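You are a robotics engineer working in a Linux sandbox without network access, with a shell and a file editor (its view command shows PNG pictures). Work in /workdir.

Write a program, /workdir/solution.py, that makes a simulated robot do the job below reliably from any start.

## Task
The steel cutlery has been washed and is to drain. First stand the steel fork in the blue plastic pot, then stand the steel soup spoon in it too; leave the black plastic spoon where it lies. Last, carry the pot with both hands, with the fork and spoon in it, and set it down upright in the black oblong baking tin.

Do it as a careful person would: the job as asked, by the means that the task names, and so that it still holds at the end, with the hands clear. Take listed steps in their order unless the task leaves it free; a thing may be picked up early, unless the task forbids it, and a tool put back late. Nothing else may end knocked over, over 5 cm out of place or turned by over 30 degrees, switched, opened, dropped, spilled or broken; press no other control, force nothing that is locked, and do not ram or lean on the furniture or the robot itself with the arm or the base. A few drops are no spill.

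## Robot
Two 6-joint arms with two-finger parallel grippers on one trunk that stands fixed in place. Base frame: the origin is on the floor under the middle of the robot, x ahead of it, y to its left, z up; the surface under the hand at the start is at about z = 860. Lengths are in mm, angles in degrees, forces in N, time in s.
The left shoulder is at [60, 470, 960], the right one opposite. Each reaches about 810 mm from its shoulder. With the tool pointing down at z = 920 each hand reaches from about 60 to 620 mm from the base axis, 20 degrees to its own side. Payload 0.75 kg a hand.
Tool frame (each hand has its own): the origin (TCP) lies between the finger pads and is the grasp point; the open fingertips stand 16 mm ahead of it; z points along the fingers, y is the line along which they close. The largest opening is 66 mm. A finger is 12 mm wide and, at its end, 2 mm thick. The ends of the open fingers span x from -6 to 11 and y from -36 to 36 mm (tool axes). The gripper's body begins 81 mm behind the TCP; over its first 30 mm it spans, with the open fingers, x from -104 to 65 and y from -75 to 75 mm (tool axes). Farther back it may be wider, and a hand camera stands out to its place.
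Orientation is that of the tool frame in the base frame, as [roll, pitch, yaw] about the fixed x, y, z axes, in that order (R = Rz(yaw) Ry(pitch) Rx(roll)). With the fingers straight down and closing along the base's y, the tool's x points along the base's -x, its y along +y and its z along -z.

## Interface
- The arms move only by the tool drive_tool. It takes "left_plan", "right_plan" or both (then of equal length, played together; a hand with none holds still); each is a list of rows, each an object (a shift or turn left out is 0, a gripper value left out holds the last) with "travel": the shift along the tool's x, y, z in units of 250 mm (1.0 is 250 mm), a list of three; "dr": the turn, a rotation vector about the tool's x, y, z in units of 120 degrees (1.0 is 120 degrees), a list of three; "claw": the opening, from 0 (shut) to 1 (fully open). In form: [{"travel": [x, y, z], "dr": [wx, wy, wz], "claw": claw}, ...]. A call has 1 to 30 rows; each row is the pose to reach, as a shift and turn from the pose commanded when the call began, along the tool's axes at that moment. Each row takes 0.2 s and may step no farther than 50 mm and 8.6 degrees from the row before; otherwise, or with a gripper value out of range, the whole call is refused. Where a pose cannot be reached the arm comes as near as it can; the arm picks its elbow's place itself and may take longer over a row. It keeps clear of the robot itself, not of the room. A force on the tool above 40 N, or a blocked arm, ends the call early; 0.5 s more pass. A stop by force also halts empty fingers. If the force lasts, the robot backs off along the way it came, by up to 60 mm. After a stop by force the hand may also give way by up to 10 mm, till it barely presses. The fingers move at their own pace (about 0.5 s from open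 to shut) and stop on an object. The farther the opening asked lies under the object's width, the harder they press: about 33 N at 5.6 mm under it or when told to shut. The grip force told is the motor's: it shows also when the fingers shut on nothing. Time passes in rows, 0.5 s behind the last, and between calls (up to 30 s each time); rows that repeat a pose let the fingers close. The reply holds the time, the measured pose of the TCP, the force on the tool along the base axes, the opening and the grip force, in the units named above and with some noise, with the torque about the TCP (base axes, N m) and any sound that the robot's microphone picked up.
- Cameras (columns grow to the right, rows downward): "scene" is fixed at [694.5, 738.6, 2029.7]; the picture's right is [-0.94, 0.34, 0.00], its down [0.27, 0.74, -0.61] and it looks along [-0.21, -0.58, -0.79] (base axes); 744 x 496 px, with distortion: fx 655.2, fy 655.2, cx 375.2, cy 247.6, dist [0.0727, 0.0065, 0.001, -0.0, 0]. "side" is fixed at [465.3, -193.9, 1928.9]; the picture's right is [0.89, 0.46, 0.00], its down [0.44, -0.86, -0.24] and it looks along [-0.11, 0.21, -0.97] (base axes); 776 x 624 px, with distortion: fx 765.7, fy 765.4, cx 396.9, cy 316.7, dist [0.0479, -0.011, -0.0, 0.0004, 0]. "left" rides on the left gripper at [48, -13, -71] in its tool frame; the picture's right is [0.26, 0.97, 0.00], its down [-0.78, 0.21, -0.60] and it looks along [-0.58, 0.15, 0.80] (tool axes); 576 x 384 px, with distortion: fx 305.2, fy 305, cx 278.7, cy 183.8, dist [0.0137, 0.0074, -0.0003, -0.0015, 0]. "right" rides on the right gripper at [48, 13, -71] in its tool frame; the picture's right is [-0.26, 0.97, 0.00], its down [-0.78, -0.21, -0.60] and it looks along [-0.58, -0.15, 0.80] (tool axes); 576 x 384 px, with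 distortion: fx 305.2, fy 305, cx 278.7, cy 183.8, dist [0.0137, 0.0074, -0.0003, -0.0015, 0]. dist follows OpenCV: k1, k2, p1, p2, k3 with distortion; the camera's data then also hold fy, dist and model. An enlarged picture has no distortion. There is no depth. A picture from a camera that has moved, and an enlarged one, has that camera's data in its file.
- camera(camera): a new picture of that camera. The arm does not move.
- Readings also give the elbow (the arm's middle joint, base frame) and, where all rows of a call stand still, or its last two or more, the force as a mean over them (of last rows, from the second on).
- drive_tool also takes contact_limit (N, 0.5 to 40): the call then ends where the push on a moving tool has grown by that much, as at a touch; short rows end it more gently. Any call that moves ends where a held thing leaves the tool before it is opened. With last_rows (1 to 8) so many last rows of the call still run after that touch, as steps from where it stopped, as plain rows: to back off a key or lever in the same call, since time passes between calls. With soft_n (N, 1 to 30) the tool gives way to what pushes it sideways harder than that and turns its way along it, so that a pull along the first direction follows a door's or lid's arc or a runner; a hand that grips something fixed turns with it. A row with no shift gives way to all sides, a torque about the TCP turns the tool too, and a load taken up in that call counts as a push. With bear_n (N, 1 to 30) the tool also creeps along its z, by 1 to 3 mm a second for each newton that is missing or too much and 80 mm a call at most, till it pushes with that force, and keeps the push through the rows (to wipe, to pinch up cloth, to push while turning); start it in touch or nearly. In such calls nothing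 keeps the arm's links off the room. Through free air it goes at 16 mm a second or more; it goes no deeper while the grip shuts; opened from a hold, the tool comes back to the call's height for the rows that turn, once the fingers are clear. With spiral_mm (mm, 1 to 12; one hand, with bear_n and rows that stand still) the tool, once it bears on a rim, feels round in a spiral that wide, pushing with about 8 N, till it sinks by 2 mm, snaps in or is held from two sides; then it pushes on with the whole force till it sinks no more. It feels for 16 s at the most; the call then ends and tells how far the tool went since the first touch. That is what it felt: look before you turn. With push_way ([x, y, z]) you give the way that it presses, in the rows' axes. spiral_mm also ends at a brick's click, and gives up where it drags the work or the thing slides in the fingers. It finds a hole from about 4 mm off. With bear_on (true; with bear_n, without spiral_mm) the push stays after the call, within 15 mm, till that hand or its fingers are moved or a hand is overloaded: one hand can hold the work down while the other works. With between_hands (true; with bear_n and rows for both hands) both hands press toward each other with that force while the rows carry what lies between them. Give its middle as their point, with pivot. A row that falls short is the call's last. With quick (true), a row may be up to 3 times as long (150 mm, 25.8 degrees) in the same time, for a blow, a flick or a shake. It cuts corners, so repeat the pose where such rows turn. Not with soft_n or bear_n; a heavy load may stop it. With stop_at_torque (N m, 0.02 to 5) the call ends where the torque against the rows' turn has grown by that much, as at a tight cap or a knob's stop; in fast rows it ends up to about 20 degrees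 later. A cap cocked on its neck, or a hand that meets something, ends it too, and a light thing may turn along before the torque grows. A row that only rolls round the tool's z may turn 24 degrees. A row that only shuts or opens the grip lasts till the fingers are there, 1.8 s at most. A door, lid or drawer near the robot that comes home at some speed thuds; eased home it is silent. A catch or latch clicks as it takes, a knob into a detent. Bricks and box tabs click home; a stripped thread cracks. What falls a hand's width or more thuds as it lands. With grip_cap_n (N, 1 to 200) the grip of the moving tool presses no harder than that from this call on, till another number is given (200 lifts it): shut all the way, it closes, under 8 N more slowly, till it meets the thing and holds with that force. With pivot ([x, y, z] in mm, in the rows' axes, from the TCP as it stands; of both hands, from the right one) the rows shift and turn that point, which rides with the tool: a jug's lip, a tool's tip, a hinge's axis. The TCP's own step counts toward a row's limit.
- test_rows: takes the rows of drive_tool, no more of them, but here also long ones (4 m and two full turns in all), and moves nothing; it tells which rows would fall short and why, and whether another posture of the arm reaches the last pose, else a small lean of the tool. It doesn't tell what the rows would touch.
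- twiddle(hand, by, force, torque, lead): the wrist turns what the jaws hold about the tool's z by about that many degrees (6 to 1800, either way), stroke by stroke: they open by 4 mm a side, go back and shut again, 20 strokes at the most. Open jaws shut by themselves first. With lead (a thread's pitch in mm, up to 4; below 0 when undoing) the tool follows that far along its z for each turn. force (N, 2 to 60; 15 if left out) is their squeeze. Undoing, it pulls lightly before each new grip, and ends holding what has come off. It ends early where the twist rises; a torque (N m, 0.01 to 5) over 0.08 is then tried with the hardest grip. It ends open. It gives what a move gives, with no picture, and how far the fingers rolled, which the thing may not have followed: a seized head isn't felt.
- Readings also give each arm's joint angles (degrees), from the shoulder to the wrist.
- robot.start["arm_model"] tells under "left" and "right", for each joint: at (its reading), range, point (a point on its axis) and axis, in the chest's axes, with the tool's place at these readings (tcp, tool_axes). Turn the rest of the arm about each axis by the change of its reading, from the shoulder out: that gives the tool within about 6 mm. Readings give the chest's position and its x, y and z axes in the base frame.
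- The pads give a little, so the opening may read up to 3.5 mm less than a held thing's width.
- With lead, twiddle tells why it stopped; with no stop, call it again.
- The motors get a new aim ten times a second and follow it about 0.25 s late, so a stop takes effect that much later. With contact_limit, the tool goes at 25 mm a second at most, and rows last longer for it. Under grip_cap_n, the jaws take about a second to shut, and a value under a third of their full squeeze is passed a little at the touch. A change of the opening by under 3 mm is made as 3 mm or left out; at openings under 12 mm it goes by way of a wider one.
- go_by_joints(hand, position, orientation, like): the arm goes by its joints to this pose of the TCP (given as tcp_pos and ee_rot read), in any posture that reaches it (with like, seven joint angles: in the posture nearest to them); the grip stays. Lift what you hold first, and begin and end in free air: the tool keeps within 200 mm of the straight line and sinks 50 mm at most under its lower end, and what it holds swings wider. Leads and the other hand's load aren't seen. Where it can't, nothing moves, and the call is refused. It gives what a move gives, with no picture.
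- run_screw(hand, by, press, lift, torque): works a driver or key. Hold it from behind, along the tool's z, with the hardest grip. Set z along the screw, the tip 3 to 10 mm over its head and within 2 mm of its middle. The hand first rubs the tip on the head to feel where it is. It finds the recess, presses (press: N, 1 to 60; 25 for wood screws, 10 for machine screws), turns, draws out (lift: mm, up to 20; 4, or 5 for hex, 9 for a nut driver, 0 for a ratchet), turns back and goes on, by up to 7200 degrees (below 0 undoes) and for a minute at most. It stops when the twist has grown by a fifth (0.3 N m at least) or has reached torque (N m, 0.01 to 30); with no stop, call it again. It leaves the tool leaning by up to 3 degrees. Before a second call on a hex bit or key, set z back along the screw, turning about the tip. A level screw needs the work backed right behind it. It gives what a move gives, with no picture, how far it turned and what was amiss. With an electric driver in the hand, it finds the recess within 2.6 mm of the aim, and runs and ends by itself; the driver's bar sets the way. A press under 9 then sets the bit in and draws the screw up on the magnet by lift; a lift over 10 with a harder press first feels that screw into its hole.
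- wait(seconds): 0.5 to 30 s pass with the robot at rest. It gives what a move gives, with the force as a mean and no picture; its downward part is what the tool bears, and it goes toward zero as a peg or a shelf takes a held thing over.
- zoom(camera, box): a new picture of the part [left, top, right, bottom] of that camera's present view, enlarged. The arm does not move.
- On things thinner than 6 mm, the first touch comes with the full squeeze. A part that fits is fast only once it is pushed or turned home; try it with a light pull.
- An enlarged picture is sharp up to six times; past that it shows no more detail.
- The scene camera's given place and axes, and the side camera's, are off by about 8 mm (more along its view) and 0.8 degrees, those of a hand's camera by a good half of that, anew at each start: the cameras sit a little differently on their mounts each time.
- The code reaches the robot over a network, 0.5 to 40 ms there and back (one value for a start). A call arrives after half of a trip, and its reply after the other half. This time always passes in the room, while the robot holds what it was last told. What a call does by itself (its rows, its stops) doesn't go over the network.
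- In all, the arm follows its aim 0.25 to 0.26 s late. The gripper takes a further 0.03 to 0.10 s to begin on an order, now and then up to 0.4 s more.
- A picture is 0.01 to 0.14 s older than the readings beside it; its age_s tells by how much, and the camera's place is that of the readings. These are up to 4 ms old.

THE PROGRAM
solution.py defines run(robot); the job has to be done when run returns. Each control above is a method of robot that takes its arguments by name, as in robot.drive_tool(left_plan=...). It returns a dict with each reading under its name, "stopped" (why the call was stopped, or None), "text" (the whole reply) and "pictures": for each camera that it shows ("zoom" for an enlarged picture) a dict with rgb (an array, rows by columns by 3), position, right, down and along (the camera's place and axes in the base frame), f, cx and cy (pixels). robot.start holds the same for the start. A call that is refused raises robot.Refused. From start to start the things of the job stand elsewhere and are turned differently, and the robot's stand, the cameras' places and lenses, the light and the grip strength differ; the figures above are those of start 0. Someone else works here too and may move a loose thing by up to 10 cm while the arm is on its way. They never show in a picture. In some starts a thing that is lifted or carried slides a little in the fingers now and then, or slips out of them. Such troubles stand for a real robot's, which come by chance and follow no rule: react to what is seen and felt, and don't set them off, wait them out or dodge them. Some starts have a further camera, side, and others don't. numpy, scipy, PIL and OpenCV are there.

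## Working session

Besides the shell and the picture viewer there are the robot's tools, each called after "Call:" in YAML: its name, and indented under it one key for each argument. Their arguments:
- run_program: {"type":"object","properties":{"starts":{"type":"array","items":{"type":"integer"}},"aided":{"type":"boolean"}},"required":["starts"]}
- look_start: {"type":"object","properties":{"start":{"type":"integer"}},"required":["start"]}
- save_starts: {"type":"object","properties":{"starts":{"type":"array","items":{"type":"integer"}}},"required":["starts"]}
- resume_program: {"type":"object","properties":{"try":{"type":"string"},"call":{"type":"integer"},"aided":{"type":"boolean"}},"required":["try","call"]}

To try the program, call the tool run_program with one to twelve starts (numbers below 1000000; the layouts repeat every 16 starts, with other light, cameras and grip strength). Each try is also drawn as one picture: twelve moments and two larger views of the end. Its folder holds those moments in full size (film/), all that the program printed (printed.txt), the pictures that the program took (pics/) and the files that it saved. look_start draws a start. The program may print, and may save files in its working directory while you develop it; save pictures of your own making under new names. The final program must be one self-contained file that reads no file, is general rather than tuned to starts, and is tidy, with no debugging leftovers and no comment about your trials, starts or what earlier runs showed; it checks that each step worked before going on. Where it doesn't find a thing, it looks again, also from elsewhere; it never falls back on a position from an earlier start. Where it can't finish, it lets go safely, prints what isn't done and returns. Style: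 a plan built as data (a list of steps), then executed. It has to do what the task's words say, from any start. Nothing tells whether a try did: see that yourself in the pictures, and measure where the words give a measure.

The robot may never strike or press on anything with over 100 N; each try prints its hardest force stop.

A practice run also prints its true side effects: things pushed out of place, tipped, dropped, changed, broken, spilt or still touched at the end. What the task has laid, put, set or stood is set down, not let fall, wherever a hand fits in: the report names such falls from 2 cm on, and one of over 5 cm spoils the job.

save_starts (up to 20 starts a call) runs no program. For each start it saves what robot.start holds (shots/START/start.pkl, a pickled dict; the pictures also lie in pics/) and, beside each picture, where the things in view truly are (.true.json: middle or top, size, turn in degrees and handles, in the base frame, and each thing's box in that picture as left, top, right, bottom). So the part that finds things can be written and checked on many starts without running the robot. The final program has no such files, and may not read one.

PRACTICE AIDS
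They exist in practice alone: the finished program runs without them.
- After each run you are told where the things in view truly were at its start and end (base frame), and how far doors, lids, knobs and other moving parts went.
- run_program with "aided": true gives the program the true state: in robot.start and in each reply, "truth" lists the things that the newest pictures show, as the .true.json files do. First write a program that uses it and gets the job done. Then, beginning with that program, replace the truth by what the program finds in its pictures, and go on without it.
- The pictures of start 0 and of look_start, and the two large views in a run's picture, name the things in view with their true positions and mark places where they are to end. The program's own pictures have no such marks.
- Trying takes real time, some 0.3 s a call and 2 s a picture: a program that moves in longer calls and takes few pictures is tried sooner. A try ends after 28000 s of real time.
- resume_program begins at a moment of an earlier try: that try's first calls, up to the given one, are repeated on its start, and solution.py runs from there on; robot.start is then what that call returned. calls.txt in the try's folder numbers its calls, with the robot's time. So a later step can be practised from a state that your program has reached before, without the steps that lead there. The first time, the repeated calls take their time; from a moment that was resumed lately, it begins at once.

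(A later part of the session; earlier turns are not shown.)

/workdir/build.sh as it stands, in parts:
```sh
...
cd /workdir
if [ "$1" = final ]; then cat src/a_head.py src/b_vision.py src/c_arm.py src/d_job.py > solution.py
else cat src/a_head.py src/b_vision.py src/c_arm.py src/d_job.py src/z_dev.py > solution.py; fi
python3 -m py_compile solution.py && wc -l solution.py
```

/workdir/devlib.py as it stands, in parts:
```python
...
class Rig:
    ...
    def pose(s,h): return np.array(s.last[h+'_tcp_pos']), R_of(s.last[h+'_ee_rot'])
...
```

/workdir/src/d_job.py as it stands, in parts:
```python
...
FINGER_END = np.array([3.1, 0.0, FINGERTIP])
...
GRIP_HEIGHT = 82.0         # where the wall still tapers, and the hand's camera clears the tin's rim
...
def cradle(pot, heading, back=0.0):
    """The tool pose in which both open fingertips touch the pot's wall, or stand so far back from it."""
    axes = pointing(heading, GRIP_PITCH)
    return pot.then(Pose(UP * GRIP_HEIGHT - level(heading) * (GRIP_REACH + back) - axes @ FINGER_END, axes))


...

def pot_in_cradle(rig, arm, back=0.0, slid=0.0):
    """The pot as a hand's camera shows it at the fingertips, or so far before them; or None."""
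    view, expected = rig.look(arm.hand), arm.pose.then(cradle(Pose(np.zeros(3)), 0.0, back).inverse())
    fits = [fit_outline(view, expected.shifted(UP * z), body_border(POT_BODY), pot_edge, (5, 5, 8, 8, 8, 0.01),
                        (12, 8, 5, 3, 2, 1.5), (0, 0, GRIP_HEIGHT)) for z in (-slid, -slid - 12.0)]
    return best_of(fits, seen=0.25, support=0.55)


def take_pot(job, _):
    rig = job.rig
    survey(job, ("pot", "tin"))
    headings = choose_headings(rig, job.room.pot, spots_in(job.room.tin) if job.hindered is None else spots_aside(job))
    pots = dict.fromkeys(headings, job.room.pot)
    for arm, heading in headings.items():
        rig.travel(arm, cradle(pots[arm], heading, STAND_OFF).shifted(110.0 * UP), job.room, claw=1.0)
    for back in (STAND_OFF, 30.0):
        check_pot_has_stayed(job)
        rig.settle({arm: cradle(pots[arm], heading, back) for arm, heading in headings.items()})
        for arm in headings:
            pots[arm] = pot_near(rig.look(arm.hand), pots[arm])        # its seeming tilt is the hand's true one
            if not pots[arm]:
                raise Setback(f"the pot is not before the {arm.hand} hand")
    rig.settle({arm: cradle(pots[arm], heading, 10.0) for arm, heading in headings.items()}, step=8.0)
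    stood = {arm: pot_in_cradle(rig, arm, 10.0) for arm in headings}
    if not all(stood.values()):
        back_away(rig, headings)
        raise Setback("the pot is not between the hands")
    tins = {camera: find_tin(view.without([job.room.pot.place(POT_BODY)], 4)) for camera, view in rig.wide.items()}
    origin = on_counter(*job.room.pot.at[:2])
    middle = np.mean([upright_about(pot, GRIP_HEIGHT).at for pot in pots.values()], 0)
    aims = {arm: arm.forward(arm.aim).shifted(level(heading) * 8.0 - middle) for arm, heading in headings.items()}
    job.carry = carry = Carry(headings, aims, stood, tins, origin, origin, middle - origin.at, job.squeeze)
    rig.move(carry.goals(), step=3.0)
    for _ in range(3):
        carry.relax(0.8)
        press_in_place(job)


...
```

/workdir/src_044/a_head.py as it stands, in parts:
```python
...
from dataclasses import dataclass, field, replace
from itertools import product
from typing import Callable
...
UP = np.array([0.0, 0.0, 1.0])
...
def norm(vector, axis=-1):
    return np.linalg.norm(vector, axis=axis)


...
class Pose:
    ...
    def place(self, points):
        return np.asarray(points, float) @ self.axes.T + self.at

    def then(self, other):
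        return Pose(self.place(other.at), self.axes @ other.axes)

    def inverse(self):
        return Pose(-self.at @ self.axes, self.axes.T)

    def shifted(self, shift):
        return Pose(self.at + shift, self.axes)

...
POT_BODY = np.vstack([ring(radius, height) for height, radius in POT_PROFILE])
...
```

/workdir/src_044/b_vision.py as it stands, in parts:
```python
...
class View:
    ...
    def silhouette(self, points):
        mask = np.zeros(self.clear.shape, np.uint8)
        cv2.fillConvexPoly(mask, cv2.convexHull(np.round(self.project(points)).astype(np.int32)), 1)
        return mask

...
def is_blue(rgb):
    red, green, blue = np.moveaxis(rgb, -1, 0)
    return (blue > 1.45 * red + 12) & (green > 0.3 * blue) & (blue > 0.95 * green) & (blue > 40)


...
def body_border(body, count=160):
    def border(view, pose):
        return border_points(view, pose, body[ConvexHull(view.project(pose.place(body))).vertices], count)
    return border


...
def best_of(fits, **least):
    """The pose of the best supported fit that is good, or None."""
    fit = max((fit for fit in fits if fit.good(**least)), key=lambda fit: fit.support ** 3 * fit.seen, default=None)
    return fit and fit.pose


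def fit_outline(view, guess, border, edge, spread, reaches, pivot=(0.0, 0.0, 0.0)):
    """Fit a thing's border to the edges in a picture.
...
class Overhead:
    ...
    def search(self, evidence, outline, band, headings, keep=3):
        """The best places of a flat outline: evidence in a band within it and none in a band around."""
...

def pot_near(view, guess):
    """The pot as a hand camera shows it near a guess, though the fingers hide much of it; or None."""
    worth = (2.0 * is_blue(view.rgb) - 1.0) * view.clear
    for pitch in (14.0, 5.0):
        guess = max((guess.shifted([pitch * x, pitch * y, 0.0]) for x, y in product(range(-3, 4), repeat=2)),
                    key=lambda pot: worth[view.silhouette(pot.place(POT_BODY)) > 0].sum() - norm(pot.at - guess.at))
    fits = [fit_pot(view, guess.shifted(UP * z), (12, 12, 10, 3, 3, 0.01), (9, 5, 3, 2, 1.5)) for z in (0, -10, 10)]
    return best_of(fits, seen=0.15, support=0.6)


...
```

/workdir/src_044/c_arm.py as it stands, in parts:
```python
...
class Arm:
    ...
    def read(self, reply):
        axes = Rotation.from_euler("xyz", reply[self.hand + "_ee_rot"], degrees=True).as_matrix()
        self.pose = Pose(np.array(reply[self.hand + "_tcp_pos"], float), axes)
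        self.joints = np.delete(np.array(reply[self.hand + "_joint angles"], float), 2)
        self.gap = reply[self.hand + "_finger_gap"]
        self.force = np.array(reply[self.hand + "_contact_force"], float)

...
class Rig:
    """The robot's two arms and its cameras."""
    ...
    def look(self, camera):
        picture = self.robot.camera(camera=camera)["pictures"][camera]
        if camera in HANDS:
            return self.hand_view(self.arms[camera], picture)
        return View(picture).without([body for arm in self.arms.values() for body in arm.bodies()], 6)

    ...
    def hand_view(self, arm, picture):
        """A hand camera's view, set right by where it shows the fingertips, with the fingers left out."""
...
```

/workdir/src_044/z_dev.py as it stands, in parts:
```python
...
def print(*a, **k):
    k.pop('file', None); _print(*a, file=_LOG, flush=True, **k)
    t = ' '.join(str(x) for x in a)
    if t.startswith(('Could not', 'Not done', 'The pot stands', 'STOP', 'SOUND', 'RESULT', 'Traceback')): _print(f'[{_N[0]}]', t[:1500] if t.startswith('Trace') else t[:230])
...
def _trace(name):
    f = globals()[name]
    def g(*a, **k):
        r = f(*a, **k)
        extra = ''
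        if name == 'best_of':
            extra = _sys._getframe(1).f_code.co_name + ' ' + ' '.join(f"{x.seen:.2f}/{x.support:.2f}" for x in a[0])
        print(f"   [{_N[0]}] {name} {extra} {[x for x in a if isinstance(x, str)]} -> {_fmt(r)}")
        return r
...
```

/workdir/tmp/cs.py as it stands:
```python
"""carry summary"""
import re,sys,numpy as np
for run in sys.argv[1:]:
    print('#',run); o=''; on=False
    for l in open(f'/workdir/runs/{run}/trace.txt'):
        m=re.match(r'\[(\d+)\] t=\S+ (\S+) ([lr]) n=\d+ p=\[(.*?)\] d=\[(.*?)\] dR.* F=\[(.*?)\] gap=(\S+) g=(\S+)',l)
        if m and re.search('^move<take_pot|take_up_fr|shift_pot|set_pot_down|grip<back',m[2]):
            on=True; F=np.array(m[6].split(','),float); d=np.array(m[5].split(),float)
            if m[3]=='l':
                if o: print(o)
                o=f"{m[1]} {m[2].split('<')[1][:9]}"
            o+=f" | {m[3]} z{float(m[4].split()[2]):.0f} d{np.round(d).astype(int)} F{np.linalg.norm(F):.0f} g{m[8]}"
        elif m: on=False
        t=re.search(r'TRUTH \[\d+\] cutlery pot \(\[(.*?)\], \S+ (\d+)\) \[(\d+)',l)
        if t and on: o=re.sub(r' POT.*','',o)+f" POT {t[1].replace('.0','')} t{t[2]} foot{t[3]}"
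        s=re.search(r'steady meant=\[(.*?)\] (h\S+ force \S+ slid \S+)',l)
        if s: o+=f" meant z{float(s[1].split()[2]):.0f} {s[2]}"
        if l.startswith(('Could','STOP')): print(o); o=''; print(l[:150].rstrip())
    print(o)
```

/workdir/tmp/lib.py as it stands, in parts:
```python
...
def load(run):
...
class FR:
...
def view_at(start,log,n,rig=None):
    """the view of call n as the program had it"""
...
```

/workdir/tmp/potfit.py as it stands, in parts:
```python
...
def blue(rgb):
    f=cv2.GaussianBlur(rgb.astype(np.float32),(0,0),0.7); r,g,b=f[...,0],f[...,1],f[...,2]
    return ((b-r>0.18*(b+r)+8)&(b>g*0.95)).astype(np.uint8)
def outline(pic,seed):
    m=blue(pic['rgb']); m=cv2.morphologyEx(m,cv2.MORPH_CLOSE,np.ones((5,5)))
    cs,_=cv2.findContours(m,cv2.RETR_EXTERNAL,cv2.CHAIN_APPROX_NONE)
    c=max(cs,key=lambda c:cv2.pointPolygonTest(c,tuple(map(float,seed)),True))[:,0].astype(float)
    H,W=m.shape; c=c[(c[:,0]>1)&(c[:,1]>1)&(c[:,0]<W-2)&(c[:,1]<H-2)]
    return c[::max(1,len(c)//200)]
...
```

```bash
cd /workdir && python3 tmp/cs.py 048_start11 050_start47 | cut -c1-170; ls -ld --time-style=full-iso runs/04[4-9]* runs/050* | awk '{print $7,$9}'
```

```text
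# 048_start11
23 take_pot | l z940 d[3 3 0] F19 g0.0 | r z951 d[ 4 -2  0] F23 g0.1
27 take_up_f | l z944 d[3 0 1] F15 g0.1 | r z952 d[ 3 -1 -2] F15 g0.0
28 take_up_f | l z944 d[3 0 2] F13 g0.1 | r z952 d[ 3 -1 -4] F14 g0.5
29 take_up_f | l z944 d[3 0 2] F11 g0.0 | r z952 d[ 3 -1 -6] F16 g0.0
30 take_up_f | l z945 d[3 0 2] F12 g0.0 | r z953 d[ 2 -1 -8] F14 g0.1
31 take_up_f | l z945 d[3 0 2] F13 g0.0 | r z957 d[ 3 -1 -6] F16 g0.1
32 shift_pot | l z949 d[2 0 0] F18 g0.1 | r z964 d[ 2 -1 -6] F19 g0.1 POT 283, 91, 927 t5 foot863 meant z867 h0 force 2.0 slid 0.0
35 shift_pot | l z957 d[ 3  0 -2] F12 g0.4 | r z972 d[ 2 -1 -6] F18 g0.5 POT 282, 93, 935 t5 foot871 meant z876 h0 force 0.6 slid 0.0
38 shift_pot | l z968 d[ 2  1 -2] F18 g0.1 | r z983 d[ 2  0 -6] F16 g0.4 POT 280, 95, 946 t5 foot883 meant z888 h0 force 0.0 slid 0.0
41 shift_pot | l z986 d[ 2  0 -1] F15 g0.0 | r z996 d[ 1  0 -8] F17 g0.1 POT 279, 97, 960 t6 foot898 meant z903 h0 force -0.9 slid 0.0
44 shift_pot | l z998 d[1 1 0] F15 g0.0 | r z1009 d[-1  0 -7] F15 g0.0 POT 278, 96, 973 t7 foot908 meant z915 h0 force -0.2 slid 0.0
47 shift_pot | l z997 d[ 1  0 -2] F18 g0.0 | r z1013 d[-1  0 -3] F22 g0.0 POT 306, 89, 974 t9 foot906 meant z915 h-1 force 1.1 slid 0.0
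50 shift_pot | l z996 d[ 0  0 -3] F17 g0.3 | r z1013 d[-2  0 -1] F21 g0.0 POT 332, 85, 973 t10 foot905 meant z909 h-3 force 6.7 slid 6.1
Could not set the pot down in the tin: it has slid between the fingers.
54 shift_pot | l z1001 d[ 1  0 -3] F17 g0.2 | r z1014 d[ 0  0 -1] F18 g0.1 POT 334, 87, 975 t9 foot908 meant z915 h-3 force 3.2 slid 6.1
57 shift_pot | l z1002 d[-1  0 -1] F18 g1.1 | r z1010 d[-2  0 -3] F24 g0.1 POT 360, 84, 974 t8 foot908 meant z915 h-4 force 1.3 slid 6.1
60 shift_pot | l z1001 d[-2  0 -1] F18 g0.0 | r z1009 d[-2  0 -4] F25 g0.0 POT 387, 80, 972 t8 foot907 meant z915 h-5 force 0.2 slid 6.1
63 shift_pot | l z1000 d[ 0  0 -2] F17 g0.1 | r z1009 d[-2  0 -3] F24 g0.1 POT 416, 75, 972 t9 foot905 meant z915 h-7 force 0.2 slid 6.1
66 shift_pot | l z1000 d[ 0 -1 -2] F17 g0.6 | r z1009 d[-1  0 -4] F24 g0.2 POT 443, 70, 971 t9 foot904 meant z915 h-8 force -0.0 slid 6.1
69 shift_pot | l z1001 d[-1 -1 -2] F19 g0.0 | r z1009 d[-2  0 -3] F27 g0.0 POT 470, 67, 972 t9 foot905 meant z915 h-10 force 1.0 slid 6.1
72 shift_pot | l z1002 d[ 0 -1  0] F19 g0.0 | r z1006 d[-1  0 -5] F25 g0.3 POT 498, 65, 970 t9 foot904 meant z915 h-11 force -0.5 slid 6.1
75 shift_pot | l z1002 d[ 0 -1 -1] F21 g0.1 | r z1008 d[-1  0 -4] F29 g0.1 POT 525, 59, 971 t9 foot904 meant z915 h-12 force 0.3 slid 6.1
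78 shift_pot | l z1002 d[ 0  0 -1] F21 g0.0 | r z1007 d[-1  1 -4] F29 g0.0 POT 552, 56, 970 t9 foot902 meant z915 h-14 force 0.1 slid 6.1
81 shift_pot | l z1000 d[ 1  0 -4] F22 g0.6 | r z1009 d[ 0  2 -1] F24 g0.1 POT 579, 50, 969 t11 foot901 meant z915 h-15 force 0.2 slid 6.1
85 shift_pot | l z994 d[ 1  0 -4] F12 g0.1 | r z1002 d[0 1 2] F10 g0.1 POT 579, 51, 963 t10 foot895 meant z908 h-15 force 1.6 slid 6.1
88 shift_pot | l z990 d[ 0  0 -2] F12 g0.1 | r z989 d[ 0  0 -1] F8 g0.1 POT 578, 54, 954 t8 foot889 meant z900 h-15 force 0.1 slid 6.1
92 shift_pot | l z982 d[-1  0  0] F14 g0.1 | r z978 d[-1  1 -2] F8 g0.0 POT 578, 56, 945 t9 foot880 meant z890 h-15 force 1.0 slid 6.1
95 shift_pot | l z969 d[ 0  2 -2] F14 g0.1 | r z967 d[ 0  1 -2] F7 g0.1 POT 579, 53, 933 t8 foot869 meant z880 h-15 force -1.5 slid 6.1
99 shift_pot | l z965 d[ 0  2 -2] F15 g0.0 | r z964 d[ 0  1 -2] F8 g0.0 POT 580, 52, 929 t9 foot864 meant z876 h-15 force -1.3 slid 6.1
102 shift_pot | l z963 d[ 0  0 -1] F13 g0.0 | r z961 d[ 0  0 -2] F8 g0.0 POT 580, 52, 927 t9 foot862 meant z872 h-15 force 0.2 slid 6.1
105 shift_pot | l z962 d[ 0 -1  2] F11 g0.0 | r z959 d[0 0 0] F11 g0.1 POT 579, 52, 927 t8 foot862 meant z868 h-15 force 4.8 slid 6.1
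108 shift_pot | l z956 d[ 1 -1  3] F11 g0.1 | r z955 d[ 1 -1  2] F17 g0.1 POT 576, 52, 923 t3 foot863 meant z851 h-15 force 2.7 slid 19.4
112 shift_pot | l z951 d[2 0 4] F17 g0.0 | r z954 d[1 0 5] F10 g0.1 POT 575, 52, 922 t0 foot864 meant z830 h-15 force 3.9 slid 36.0
# 050_start47
27 take_pot | l z956 d[1 2 0] F18 g0.1 | r z943 d[ 2  0 -1] F14 g0.1
31 take_up_f | l z957 d[ 2  0 -1] F12 g0.0 | r z944 d[ 2  0 -2] F15 g0.1
32 take_up_f | l z958 d[2 0 0] F13 g0.1 | r z948 d[ 3  0 -1] F16 g0.1
33 shift_pot | l z965 d[1 0 0] F12 g0.1 | r z954 d[ 2  0 -2] F16 g0.1 POT 393, -56, 926 t6 foot862 meant z867 h0 force 0.5 slid 0.0
36 shift_pot | l z974 d[ 1 -2  0] F12 g0.0 | r z960 d[ 2 -2 -4] F17 g0.0 POT 392, -52, 933 t8 foot868 meant z876 h0 force -1.6 slid 0.0
39 shift_pot | l z987 d[ 0 -1  0] F10 g0.0 | r z972 d[ 1 -2 -5] F16 g0.1 POT 391, -49, 944 t10 foot878 meant z888 h0 force -2.1 slid 0.0
42 shift_pot | l z999 d[ 0  0 -4] F14 g0.0 | r z990 d[ 0 -1 -5] F14 g0.2 POT 391, -49, 959 t11 foot889 meant z903 h0 force -3.3 slid 0.0
45 shift_pot | l z1015 d[-1  0 -2] F15 g0.0 | r z1002 d[ 0  0 -4] F15 g0.0 POT 391, -47, 973 t12 foot904 meant z909 h0 force 5.4 slid 6.4
Could not lift the pot: it has slid between the fingers.
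49 shift_pot | l z1020 d[ 0  1 -1] F15 g0.0 | r z1004 d[ 0  1 -6] F12 g0.0 POT 391, -45, 977 t12 foot909 meant z915 h0 force 3.0 slid 6.4
52 shift_pot | l z1018 d[-2 -1 -2] F24 g0.1 | r z1005 d[-1  0 -4] F16 g0.0 POT 415, -48, 975 t13 foot905 meant z915 h0 force 0.7 slid 6.4
55 shift_pot | l z1018 d[-2 -1  0] F26 g0.1 | r z1003 d[-1  0 -6] F17 g0.0 POT 442, -47, 975 t15 foot905 meant z915 h0 force -2.2 slid 6.4
58 shift_pot | l z1020 d[-1  0  0] F25 g0.0 | r z1006 d[ 0  0 -4] F19 g0.0 POT 469, -49, 977 t15 foot906 meant z915 h0 force 1.3 slid 6.4
61 shift_pot | l z1020 d[0 0 1] F26 g0.0 | r z1006 d[ 0  0 -4] F21 g0.1 POT 493, -49, 977 t15 foot907 meant z915 h0 force 1.2 slid 6.4
64 shift_pot | l z1019 d[ 0 -1  2] F27 g0.2 | r z1004 d[ 1  0 -6] F21 g0.0 POT 517, -49, 976 t15 foot907 meant z915 h0 force 0.6 slid 6.4
67 shift_pot | l z1020 d[0 0 4] F27 g0.0 | r z1002 d[ 0  1 -8] F22 g0.1 POT 540, -46, 976 t17 foot906 meant z915 h0 force -0.1 slid 6.4
70 shift_pot | l z1017 d[0 0 2] F28 g0.1 | r z1005 d[ 0  0 -7] F25 g0.0 POT 566, -51, 976 t15 foot905 meant z915 h0 force -0.8 slid 6.4
74 shift_pot | l z1011 d[0 0 4] F10 g0.0 | r z999 d[ 0 -1 -6] F12 g0.1 POT 565, -51, 969 t15 foot899 meant z908 h0 force 0.4 slid 6.4
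77 shift_pot | l z1001 d[0 0 2] F7 g0.1 | r z992 d[ 0  0 -7] F13 g0.0 POT 565, -52, 961 t15 foot890 meant z900 h0 force -0.6 slid 6.4
81 shift_pot | l z992 d[0 0 2] F8 g0.1 | r z984 d[ 0 -1 -4] F12 g0.2 POT 565, -53, 952 t15 foot880 meant z890 h0 force 0.9 slid 6.4
84 shift_pot | l z979 d[-1  0  0] F8 g0.3 | r z974 d[ 0  0 -3] F12 g0.1 POT 566, -53, 941 t16 foot868 meant z880 h0 force 0.0 slid 6.4
88 shift_pot | l z975 d[-1  0 -1] F10 g0.2 | r z970 d[-1  0 -2] F11 g0.1 POT 566, -53, 937 t16 foot864 meant z876 h0 force -0.3 slid 6.4
91 shift_pot | l z975 d[-2 -1  2] F9 g0.0 | r z959 d[-2  0 -8] F21 g0.0 POT 564, -48, 932 t15 foot864 meant z872 h0 force -1.3 slid 6.4
94 shift_pot | l z973 d[ 0 -1  5] F28 g0.0 | r z958 d[ 1  0 -8] F26 g0.0 POT 567, -49, 930 t15 foot861 meant z868 h0 force 1.0 slid 6.4
97 shift_pot | l z971 d[1 0 8] F10 g0.0 | r z958 d[ 1  0 -4] F12 g0.1 POT 567, -49, 930 t15 foot860 meant z864 h0 force 4.7 slid 6.4
100 shift_pot | l z961 d[2 1 6] F9 g0.1 | r z954 d[ 0  0 -3] F9 g0.2 POT 561, -53, 925 t6 foot861 meant z860 h0 force 4.9 slid 6.4
103 shift_pot | l z956 d[1 0 6] F27 g0.1 | r z948 d[ 0  0 -2] F12 g0.0 POT 560, -56, 922 t0 foot864 meant z856 h0 force 5.7 slid 6.4
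13:23:39.614781369 runs/044_start11
13:23:19.534780522 runs/044_start12
13:24:57.730784664 runs/044_start42
13:22:56.838779565 runs/044_start47
13:24:36.486783768 runs/044_start48
13:23:37.622781285 runs/044_start7
13:41:36.350826784 runs/045_start7
13:56:42.670865011 runs/046_start12
14:11:52.954903405 runs/047_start48
14:27:41.726943423 runs/048_start11
14:40:45.182976468 runs/049_start42
14:55:42.731014325 runs/050_start47
```

```bash
cd /workdir && grep "pot_in_cradle\|steady" runs/048_start11/trace.txt | tail -14 | cut -c1-170; ls runs/048_start11/pics | tail -12; cat pic.py
```

```text
   [104] steady meant=[583.   63.9 872. ] h-15 force 0.2 slid 6.1 trims [array([-0.3,  0.5, -0.2]), array([-0. ,  0.5,  0. ])]
   [106] best_of pot_in_cradle 0.39/0.89 0.39/0.89 [] -> <[588.4  51.3 866. ] h-85 t8.1>
   [107] best_of pot_in_cradle 0.39/0.81 0.38/0.43 [] -> <[589.9  56.3 874.4] h65 t11.5>
   [107] steady meant=[583.   63.9 868. ] h-15 force 4.8 slid 6.1 trims [array([-0.1,  0.7, -2.8]), array([ 0. ,  0.9, -2. ])]
   [109] best_of pot_in_cradle 0.40/0.86 0.33/0.51 [] -> <[579.4  51.4 861.8] h-85 t2.3>
   [110] best_of pot_in_cradle 0.42/0.64 0.30/0.75 [] -> <[589.2  67.2 838.3] h65 t9.3>
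[111] t=305.4 move<press_in_place<steady_pot l n=4 p=[571.9  98.5 951.7] d=[ 1.1 -0.4 -1.3] dR=[0.2 0.2 0.4] F=[-3.4, 14.3, 4.0] gap=66.0 g=0.2
[111] t=305.4 move<press_in_place<steady_pot r n=4 p=[552.8  12.3 954.2] d=[0.3 0.1 0.8] dR=[ 0.2  0.4 -0.4] F=[-5.5, -15.1, 5.1] gap=66.0 g=0.1
   [111] steady meant=[583.   63.9 850.7] h-15 force 2.7 slid 19.4 trims [array([-1.1, -0.3, 11.2]), array([-1. , -0.3, 12.7])]
   [113] best_of pot_in_cradle 0.33/0.52 0.33/0.81 [] -> <[576.5  42.2 825. ] h-85 t2.9>
   [114] best_of pot_in_cradle 0.28/0.84 0.29/0.72 [] -> <[585.9  64.3 836.1] h65 t6.9>
[115] t=308.9 move<press_in_place<steady_pot l n=4 p=[572.1  98.4 950.6] d=[ 2.1 -0.   3.6] dR=[-0.3 -0.3  0.5] F=[6.7, 11.7, 7.3] gap=66.0 g=0.1
[115] t=308.9 move<press_in_place<steady_pot r n=4 p=[552.8  12.3 953.7] d=[1.6 0.3 4.8] dR=[ 0.4 -0.2 -0.4] F=[-0.3, -10.1, 6.7] gap=66.0 g=0.1
   [115] steady meant=[583.   63.9 830.2] h-15 force 3.9 slid 36.0 trims [array([-0.6,  0.7, 14.6]), array([-1.2,  1. , 14.6])]
326_zoom.json
326_zoom.png
327_zoom.json
327_zoom.png
328_zoom.json
328_zoom.png
329_zoom.json
329_zoom.png
330_zoom.json
330_zoom.png
331_zoom.json
331_zoom.png
"""pic.py cols width run:call[,call..] ... -> tmp/a.png ; call ranges a-b give all hand pictures, a+b all pictures"""
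import sys; sys.path.insert(0,'/workdir/tmp')
from lib import *
ims=[]
for a in sys.argv[3:]:
    run,calls=a.split(':'); start,log=load(run)
    ns=[]
    for c in calls.split(','):
        if '-' in c: lo,hi=map(int,c.split('-')); ns+=[n for n in range(lo,min(hi+1,len(log))) if log[n][0]=='camera' and log[n][1]['camera'] in HANDS]
        elif '+' in c: lo,hi=map(int,c.split('+')); ns+=[n for n in range(lo,min(hi+1,len(log))) if log[n][0] in('camera','zoom')]
        else: ns.append(int(c))
    for n in ns:
        im=list(log[n][2]['pictures'].values())[0]['rgb'][...,::-1].copy(); cv2.putText(im,f'{run}:{n}',(5,22),0,.7,(0,255,0),2); ims.append(im)
sheet(ims,int(sys.argv[1]),'tmp/a.png',int(sys.argv[2]))
```

```bash
cd /workdir && sed -n 20,60p tmp/lib.py; ls runs/048_start11/pics | grep png | tail -22 | tr '\n' ' '; python3 - <<'EOF'
import glob,cv2,numpy as np,os
fs=sorted([f for f in glob.glob('/workdir/runs/048_start11/pics/*.png') if f.endswith(('left.png','right.png'))],key=lambda f:int(os.path.basename(f).split('_')[0]))[-6:]
ims=[cv2.imread(f) for f in fs]
for f,i in zip(fs,ims): cv2.putText(i,os.path.basename(f),(5,22),0,.7,(0,255,0),2)
cv2.imwrite('/workdir/tmp/a.png',np.vstack([np.hstack(ims[i:i+2]) for i in (0,2,4)]))
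EOF
```

```text
def view_at(start,log,n,rig=None):
    """the view of call n as the program had it"""
    rig=rig or Rig(FR(start)); v=None
    for name,k,r in log[1:n+1]:
        if not isinstance(r,dict): continue
        if 'left_tcp_pos' in r:
            for a in rig.arms.values(): a.read(r)
        if name=='camera' and k['camera'] in HANDS and (len(rig.mount_errors[k['camera']])<5 or r is log[n][2]): v=rig.hand_view(rig.arms[k['camera']],r['pictures'][k['camera']])
    name,k,r=log[n]
    if not(name=='camera' and k['camera'] in HANDS): v=View(list(r['pictures'].values())[0])
    return v,rig
def truth_at(start,log,n):
    t={}
    for r in [start]+[x[2] for x in log[1:n+1]]:
        if isinstance(r,dict):
            for th in r.get('truth') or []: t[th['name']]=th
    return t
def draw(v,items=(),mask=True,scale=1):
    im=v.rgb[...,::-1].astype(np.uint8).copy()
    if mask:
        cs,_=cv2.findContours((v.clear<.5).astype(np.uint8),cv2.RETR_LIST,cv2.CHAIN_APPROX_NONE); cv2.drawContours(im,cs,-1,(255,0,255),1)
    im=cv2.resize(im,None,fx=scale,fy=scale)
    for pts,col in items:
        for p in v.project(pts): cv2.circle(im,(int((p[0]+.5)*scale),int((p[1]+.5)*scale)),1,col,-1)
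    return im
def sheet(ims,cols,out,w=576):
    ims=[cv2.resize(i,(w,int(i.shape[0]*w/i.shape[1]))) for i in ims]; h=max(i.shape[0] for i in ims)
    ims=[np.pad(i,((0,h-i.shape[0]),(0,0),(0,0))) for i in ims]
    while len(ims)%cols: ims.append(np.zeros_like(ims[0]))
    cv2.imwrite(out,np.vstack([np.hstack(ims[i:i+cols]) for i in range(0,len(ims),cols)]))
292_left.png 293_right.png 295_left.png 296_right.png 298_left.png 299_right.png 301_left.png 302_right.png 305_left.png 306_right.png 320_side.png 321_scene.png 322_zoom.png 323_zoom.png 324_zoom.png 325_zoom.png 326_zoom.png 327_zoom.png 328_zoom.png 329_zoom.png 330_zoom.png 331_zoom.png 
```

View /workdir/tmp/a.png

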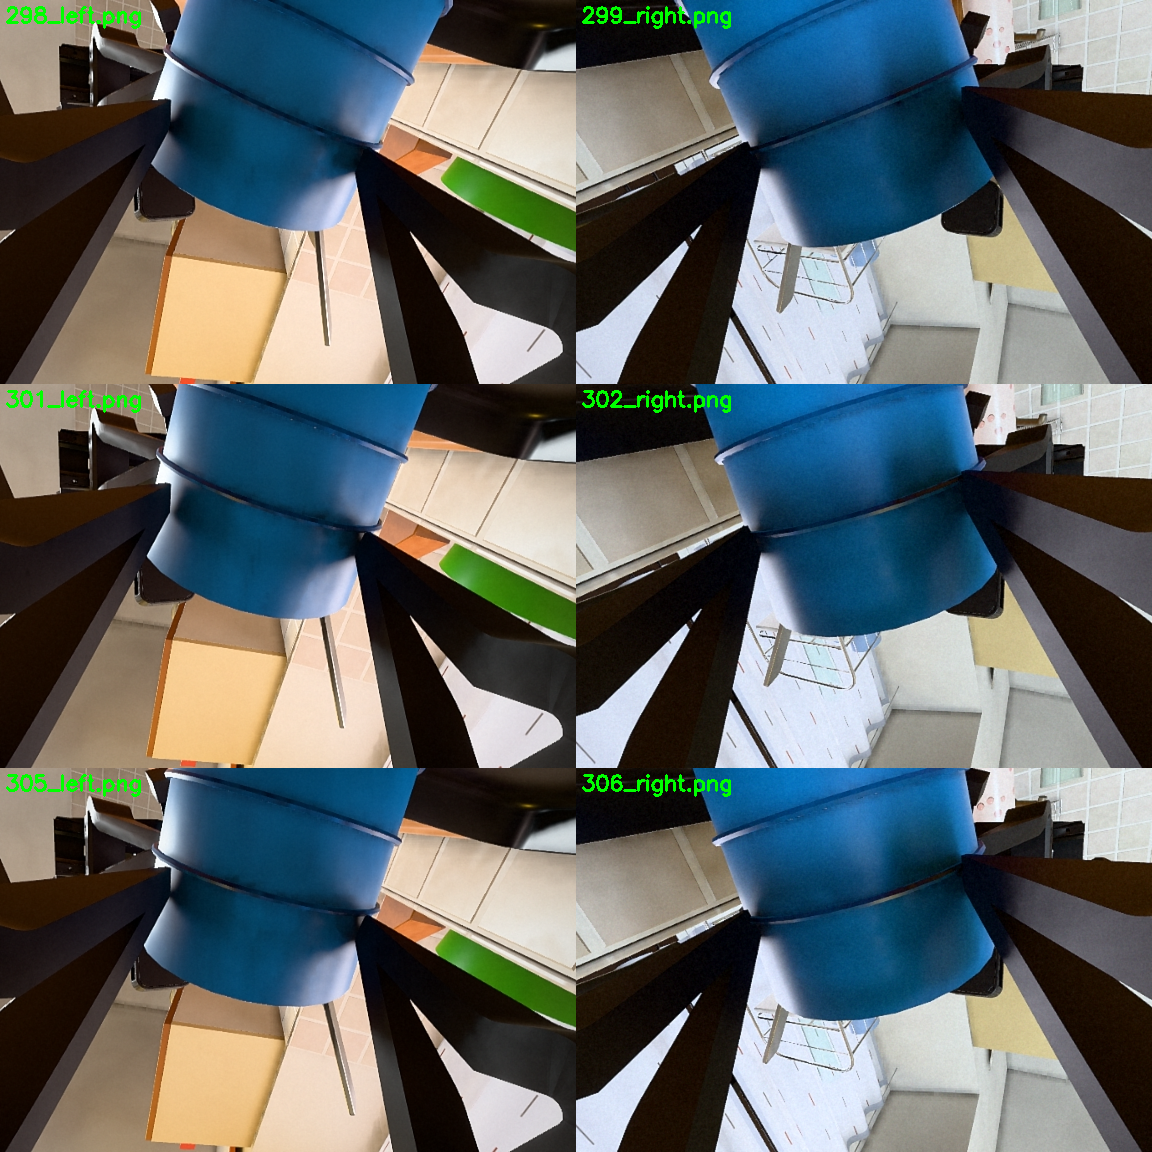

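```bash
cd /workdir && cp src_044/d_job.py src/d_job.py && cat > tmp/pc.py <<'EOF'
exec(open('/workdir/tmp/lib.py').read())
import re
def load2(run):
    d=f'runs/{run}'; start,log=pickle.load(open(d+'/log.pkl','rb'))
    files=sorted(glob.glob(d+'/pics/*.png'),key=lambda f:int(os.path.basename(f).split('_')[0]))
    for n,k,r in log[::-1]:
        if isinstance(r,dict) and r.get('pictures'):
            for c,p in list(r['pictures'].items())[::-1]:
                f=files.pop(); assert f.endswith(c+'.png'); p['file']=f
    return start,[None]+log
for run in sys.argv[1:]:
    base='044_'+run.split('_')[1]
    s0,_=load(base); _=None
    start,log=load2(run); T=open(f'runs/{run}/trace.txt').read()
    rig=Rig(FR(s0)); slid=0; o={'left':'','right':''}
    for l in T.split('\n'):
        m=re.search(r'steady .* slid (\S+)',l)
        if m: slid=min(float(m[1]),7)
        m=re.search(r'\[(\d+)\] best_of pot_in_cradle',l)
        if not m: continue
        name,k,r=log[int(m[1])]; h=k['camera']; arm=rig.arms[h]; arm.read(r)
        p=dict(r['pictures'][h]); p['rgb']=cv2.imread(p['file'])[...,::-1].copy(); view=rig.hand_view(arm,p)
        expected=arm.pose.then(cradle(Pose(np.zeros(3)),0.0,0).inverse())
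        fits=[fit_outline(view, expected.shifted(UP * z), body_border(POT_BODY), pot_edge, (5, 5, 8, 8, 8, 0.01),(12, 8, 5, 3, 2, 1.5), (0, 0, GRIP_HEIGHT)) for z in (-slid+8,-slid,-slid-12,-slid-24)]
        worth=(2.0*is_blue(view.rgb)-1.0)*view.clear
        W=[worth[view.silhouette(f.pose.place(POT_BODY))>0].sum() for f in fits]
        Z=[f.pose.inverse().then(arm.pose).place(FINGER_END)[2]-GRIP_HEIGHT for f in fits]
        if np.ptp(Z[:3])>4: o[h]+=f"\n   {m[1]} "+' '.join(f"z{z:.0f}/s{f.support:.2f}/n{f.seen:.2f}/w{w/1000:.0f}" for z,f,w in zip(Z,fits,W))
    print(run,'L',o['left'][:900],'\n R',o['right'][:900])
EOF
time python3 tmp/pc.py 048_start11 050_start47 044_start7 044_start12
```

```text
Traceback (most recent call last):
  File "/workdir/tmp/pc.py", line 21, in <module>
    name,k,r=log[int(m[1])]; h=k['camera']; arm=rig.arms[h]; arm.read(r)
                                                             ~~~~~~~~^^^
  File "<string>", line 619, in read
KeyError: 'left_ee_rot'

real	0m2.689s
user	0m2.545s
sys	0m0.195s
```

```bash
cd /workdir && sed -i "s/arm=rig.arms\[h\]; arm.read(r)/arm=rig.arms[h]; arm.read([x[2] for x in log[1:int(m[1])] if isinstance(x[2],dict) and 'left_ee_rot' in x[2]][-1])/" tmp/pc.py; time python3 tmp/pc.py 048_start11 050_start47 044_start7 044_start12
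```

```text
048_start11 L 
   61 z8/s0.89/n0.39/w36 z8/s0.89/n0.39/w36 z-7/s0.55/n0.42/w37 z29/s0.53/n0.33/w29
   64 z8/s0.88/n0.41/w36 z8/s0.89/n0.41/w36 z-6/s0.54/n0.44/w37 z27/s0.48/n0.34/w31
   67 z8/s0.88/n0.41/w37 z8/s0.91/n0.41/w37 z-5/s0.53/n0.42/w38 z28/s0.49/n0.34/w30
   76 z8/s0.85/n0.41/w37 z8/s0.85/n0.41/w37 z-3/s0.55/n0.43/w38 z29/s0.45/n0.36/w30
   109 z4/s0.84/n0.40/w36 z4/s0.87/n0.39/w36 z25/s0.49/n0.33/w30 z27/s0.50/n0.33/w30
   113 z3/s0.75/n0.41/w35 z3/s0.91/n0.41/w35 z24/s0.43/n0.33/w29 z38/s0.81/n0.33/w24 
 R 
   56 z3/s0.80/n0.38/w47 z3/s0.79/n0.38/w47 z30/s0.45/n0.33/w33 z30/s0.53/n0.32/w33
   59 z3/s0.85/n0.38/w47 z3/s0.85/n0.38/w47 z19/s0.42/n0.34/w38 z29/s0.46/n0.33/w34
   62 z3/s0.82/n0.39/w47 z3/s0.82/n0.39/w47 z22/s0.44/n0.34/w37 z31/s0.45/n0.33/w32
   65 z4/s0.78/n0.38/w47 z4/s0.78/n0.38/w47 z29/s0.44/n0.34/w34 z39/s0.42/n0.28/w28
   68 z3/s0.79/n0.39/w48 z3/s0.76/n0.39/w48 z29/s0.42/n0.33/w33 z30/s0.46/n0.33/w33
   71 z3/s0.82/n0.39/w48 z3/s0.81/n0.39/w48 z23/s0.47/n0.32/w37 z39/s0.63/n0.31/w27
   74 z3/s0.79/n0.38/w47 z3/s0.76/n0.39/w47 z30/s0.47/n0.33/w33 z43/s0.56/n0.36/w26
   77 z3/s0.76/n0.39/w47 z3/s0.76/n0.39/w47 z30/s0.50/n0.34/w33 z40/s0.57/n0.31/w26
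   80 z4/s0.77/n0.38/w47 z3/s0.80/n0.38/w47 z30/s0.46/n0.33/w33 z40/s0.65/n0.30/w26
   83 z3/s0.79/n0.36/w47 z3/s0.81/n0.36/w47 z32/s0.46/n0.29/w32 z38/s0.61/n0.29/w28
   87 z4/s0.78/n0.36/w47 z4/s0.81/n0.37/w47 z31/s0.46/n0.31
050_start47 L 
   101 z4/s0.91/n0.40/w39 z4/s0.91/n0.40/w39 z27/s0.51/n0.33/w32 z40/s0.70/n0.34/w25
   104 z1/s0.86/n0.39/w39 z1/s0.86/n0.39/w39 z26/s0.48/n0.31/w30 z36/s0.86/n0.31/w27 
 R 
   51 z0/s0.92/n0.39/w55 z0/s0.93/n0.38/w55 z15/s0.48/n0.36/w46 z36/s0.70/n0.29/w31
   60 z2/s0.92/n0.38/w55 z2/s0.92/n0.38/w55 z7/s0.46/n0.36/w53 z40/s0.62/n0.28/w29
   63 z3/s0.93/n0.38/w55 z3/s0.92/n0.38/w55 z7/s0.46/n0.36/w52 z40/s0.59/n0.28/w29
   66 z2/s0.97/n0.39/w55 z2/s0.98/n0.38/w55 z7/s0.50/n0.36/w52 z34/s0.37/n0.29/w34
   69 z3/s0.90/n0.39/w55 z3/s0.90/n0.39/w55 z7/s0.45/n0.38/w52 z34/s0.26/n0.26/w34
   72 z2/s0.95/n0.38/w55 z2/s0.95/n0.38/w55 z7/s0.50/n0.36/w53 z39/s0.62/n0.28/w29
   90 z4/s0.97/n0.36/w52 z4/s0.97/n0.36/w52 z16/s0.56/n0.34/w47 z39/s0.63/n0.26/w30
   96 z2/s0.92/n0.38/w54 z2/s0.92/n0.38/w54 z15/s0.41/n0.37/w46 z36/s0.36/n0.23/w33
   102 z-2/s0.93/n0.38/w52 z-3/s0.93/n0.38/w52 z22/s0.46/n0.29/w41 z33/s0.71/n0.26/w35
   105 z-5/s0.92/n0.39/w54 z-5/s0.92/n0.39/w54 z29/s0.72/n0.25/w36 z29/s0.72/n0.25/w36
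044_start7 L  
 R 
044_start12 L 
   161 z-14/s0.39/n0.51/w27 z4/s0.86/n0.44/w35 z4/s0.86/n0.44/w35 z19/s0.53/n0.38/w30 
 R 
real	1m54.853s
user	1m52.930s
sys	0m0.776s
```

```bash
cd /workdir && python3 - <<'EOF'
p='src/b_vision.py'; s=open(p).read()
s=s.replace('''def pot_near(view, guess):
    """The pot as a hand camera shows it near a guess, though the fingers hide much of it; or None."""
    worth = (2.0 * is_blue(view.rgb) - 1.0) * view.clear
    for pitch in (14.0, 5.0):
        guess = max((guess.shifted([pitch * x, pitch * y, 0.0]) for x, y in product(range(-3, 4), repeat=2)),
                    key=lambda pot: worth[view.silhouette(pot.place(POT_BODY)) > 0].sum() - norm(pot.at - guess.at))
''','''def blueness(view, pots):
    """For each pose of the pot, by how many pixels the blue outweighs the rest within its outline."""
    worth = (2.0 * is_blue(view.rgb) - 1.0) * view.clear
    return np.array([worth[view.silhouette(pot.place(POT_BODY)) > 0].sum() for pot in pots])


def pot_near(view, guess):
    """The pot as a hand camera shows it near a guess, though the fingers hide much of it; or None."""
    for pitch in (14.0, 5.0):
        shifts = pitch * np.array(list(product(range(-3, 4), range(-3, 4), [0])))
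        guess = guess.shifted(shifts[np.argmax(blueness(view, map(guess.shifted, shifts)) - norm(shifts))])
''')
open(p,'w').write(s)
p='src/d_job.py'; s=open(p).read()
old=s[s.index('def pot_in_cradle'):s.index('def take_pot')]
new='''def pot_in_cradle(rig, arm, back=0.0, slid=0.0):
    """The pot as a hand's camera shows it at the fingertips, or so far before them; or None.
    A ridge round its wall can pass for its rim, but such a fit leaves out much of the blue."""
    view, expected = rig.look(arm.hand), arm.pose.then(cradle(Pose(np.zeros(3)), 0.0, back).inverse())
    fits = [fit_outline(view, expected.shifted(UP * (z - slid)), body_border(POT_BODY), pot_edge, (5, 5, 8, 8, 8, 0.01),
                        (12, 8, 5, 3, 2, 1.5), (0, 0, GRIP_HEIGHT)) for z in (3.0, -7.0, -17.0)]
    blues = blueness(view, [fit.pose for fit in fits])
    return best_of(compress(fits, blues >= blues.max() - 0.15 * abs(blues.max())), seen=0.25, support=0.55)


'''
s=s.replace(old,new)
open(p,'w').write(s)
p='src/a_head.py'; s=open(p).read()
s=s.replace("from itertools import product","from itertools import compress, product")
open(p,'w').write(s)
p='src/z_dev.py'; s=open(p).read()
s=s.replace('''    def g(*a, **k):
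        r = f(*a, **k)''','''    def g(*a, **k):
        if name == 'best_of': a = (list(a[0]),) + a[1:]
        r = f(*a, **k)''')
open(p,'w').write(s)
EOF
./build.sh; awk 'length>120{print FILENAME": "FNR}' src/[a-d]_*.py; python3 - <<'EOF'
exec(open('/workdir/tmp/lib.py').read())
start,log=load('044_start7')
import re
T=open('runs/044_start7/trace.txt').read()
for m in list(re.finditer(r'\[(\d+)\] best_of pot_near .*-> <\[(.*?)\].*',T))[-3:]:
    v,rig=view_at(start,log,int(m[1])); p=pot_near(v,Pose(np.array(m[2].split(),float)+[9,-8,0])); print(m[2],p.at)
m=list(re.finditer(r'\[(\d+)\] best_of pot_in_cradle .*-> <\[(.*?)\].*',T))[8]
v,rig=view_at(start,log,int(m[1])); rig.look=lambda h:v; print(m[2],pot_in_cradle(rig,rig.arms[log[int(m[1])][1]['camera']],slid=7).at)
EOF
```

```text
1900 solution.py
347.1  66.7 842.8 [343.4  51.6 839.2]
337.8  35.4 863.7 [337.8  35.4 863.7]
343.9  53.6 845.  [343.8  53.5 845. ]
350.9  44.3 891.7 [350.9  44.2 891.7]
```

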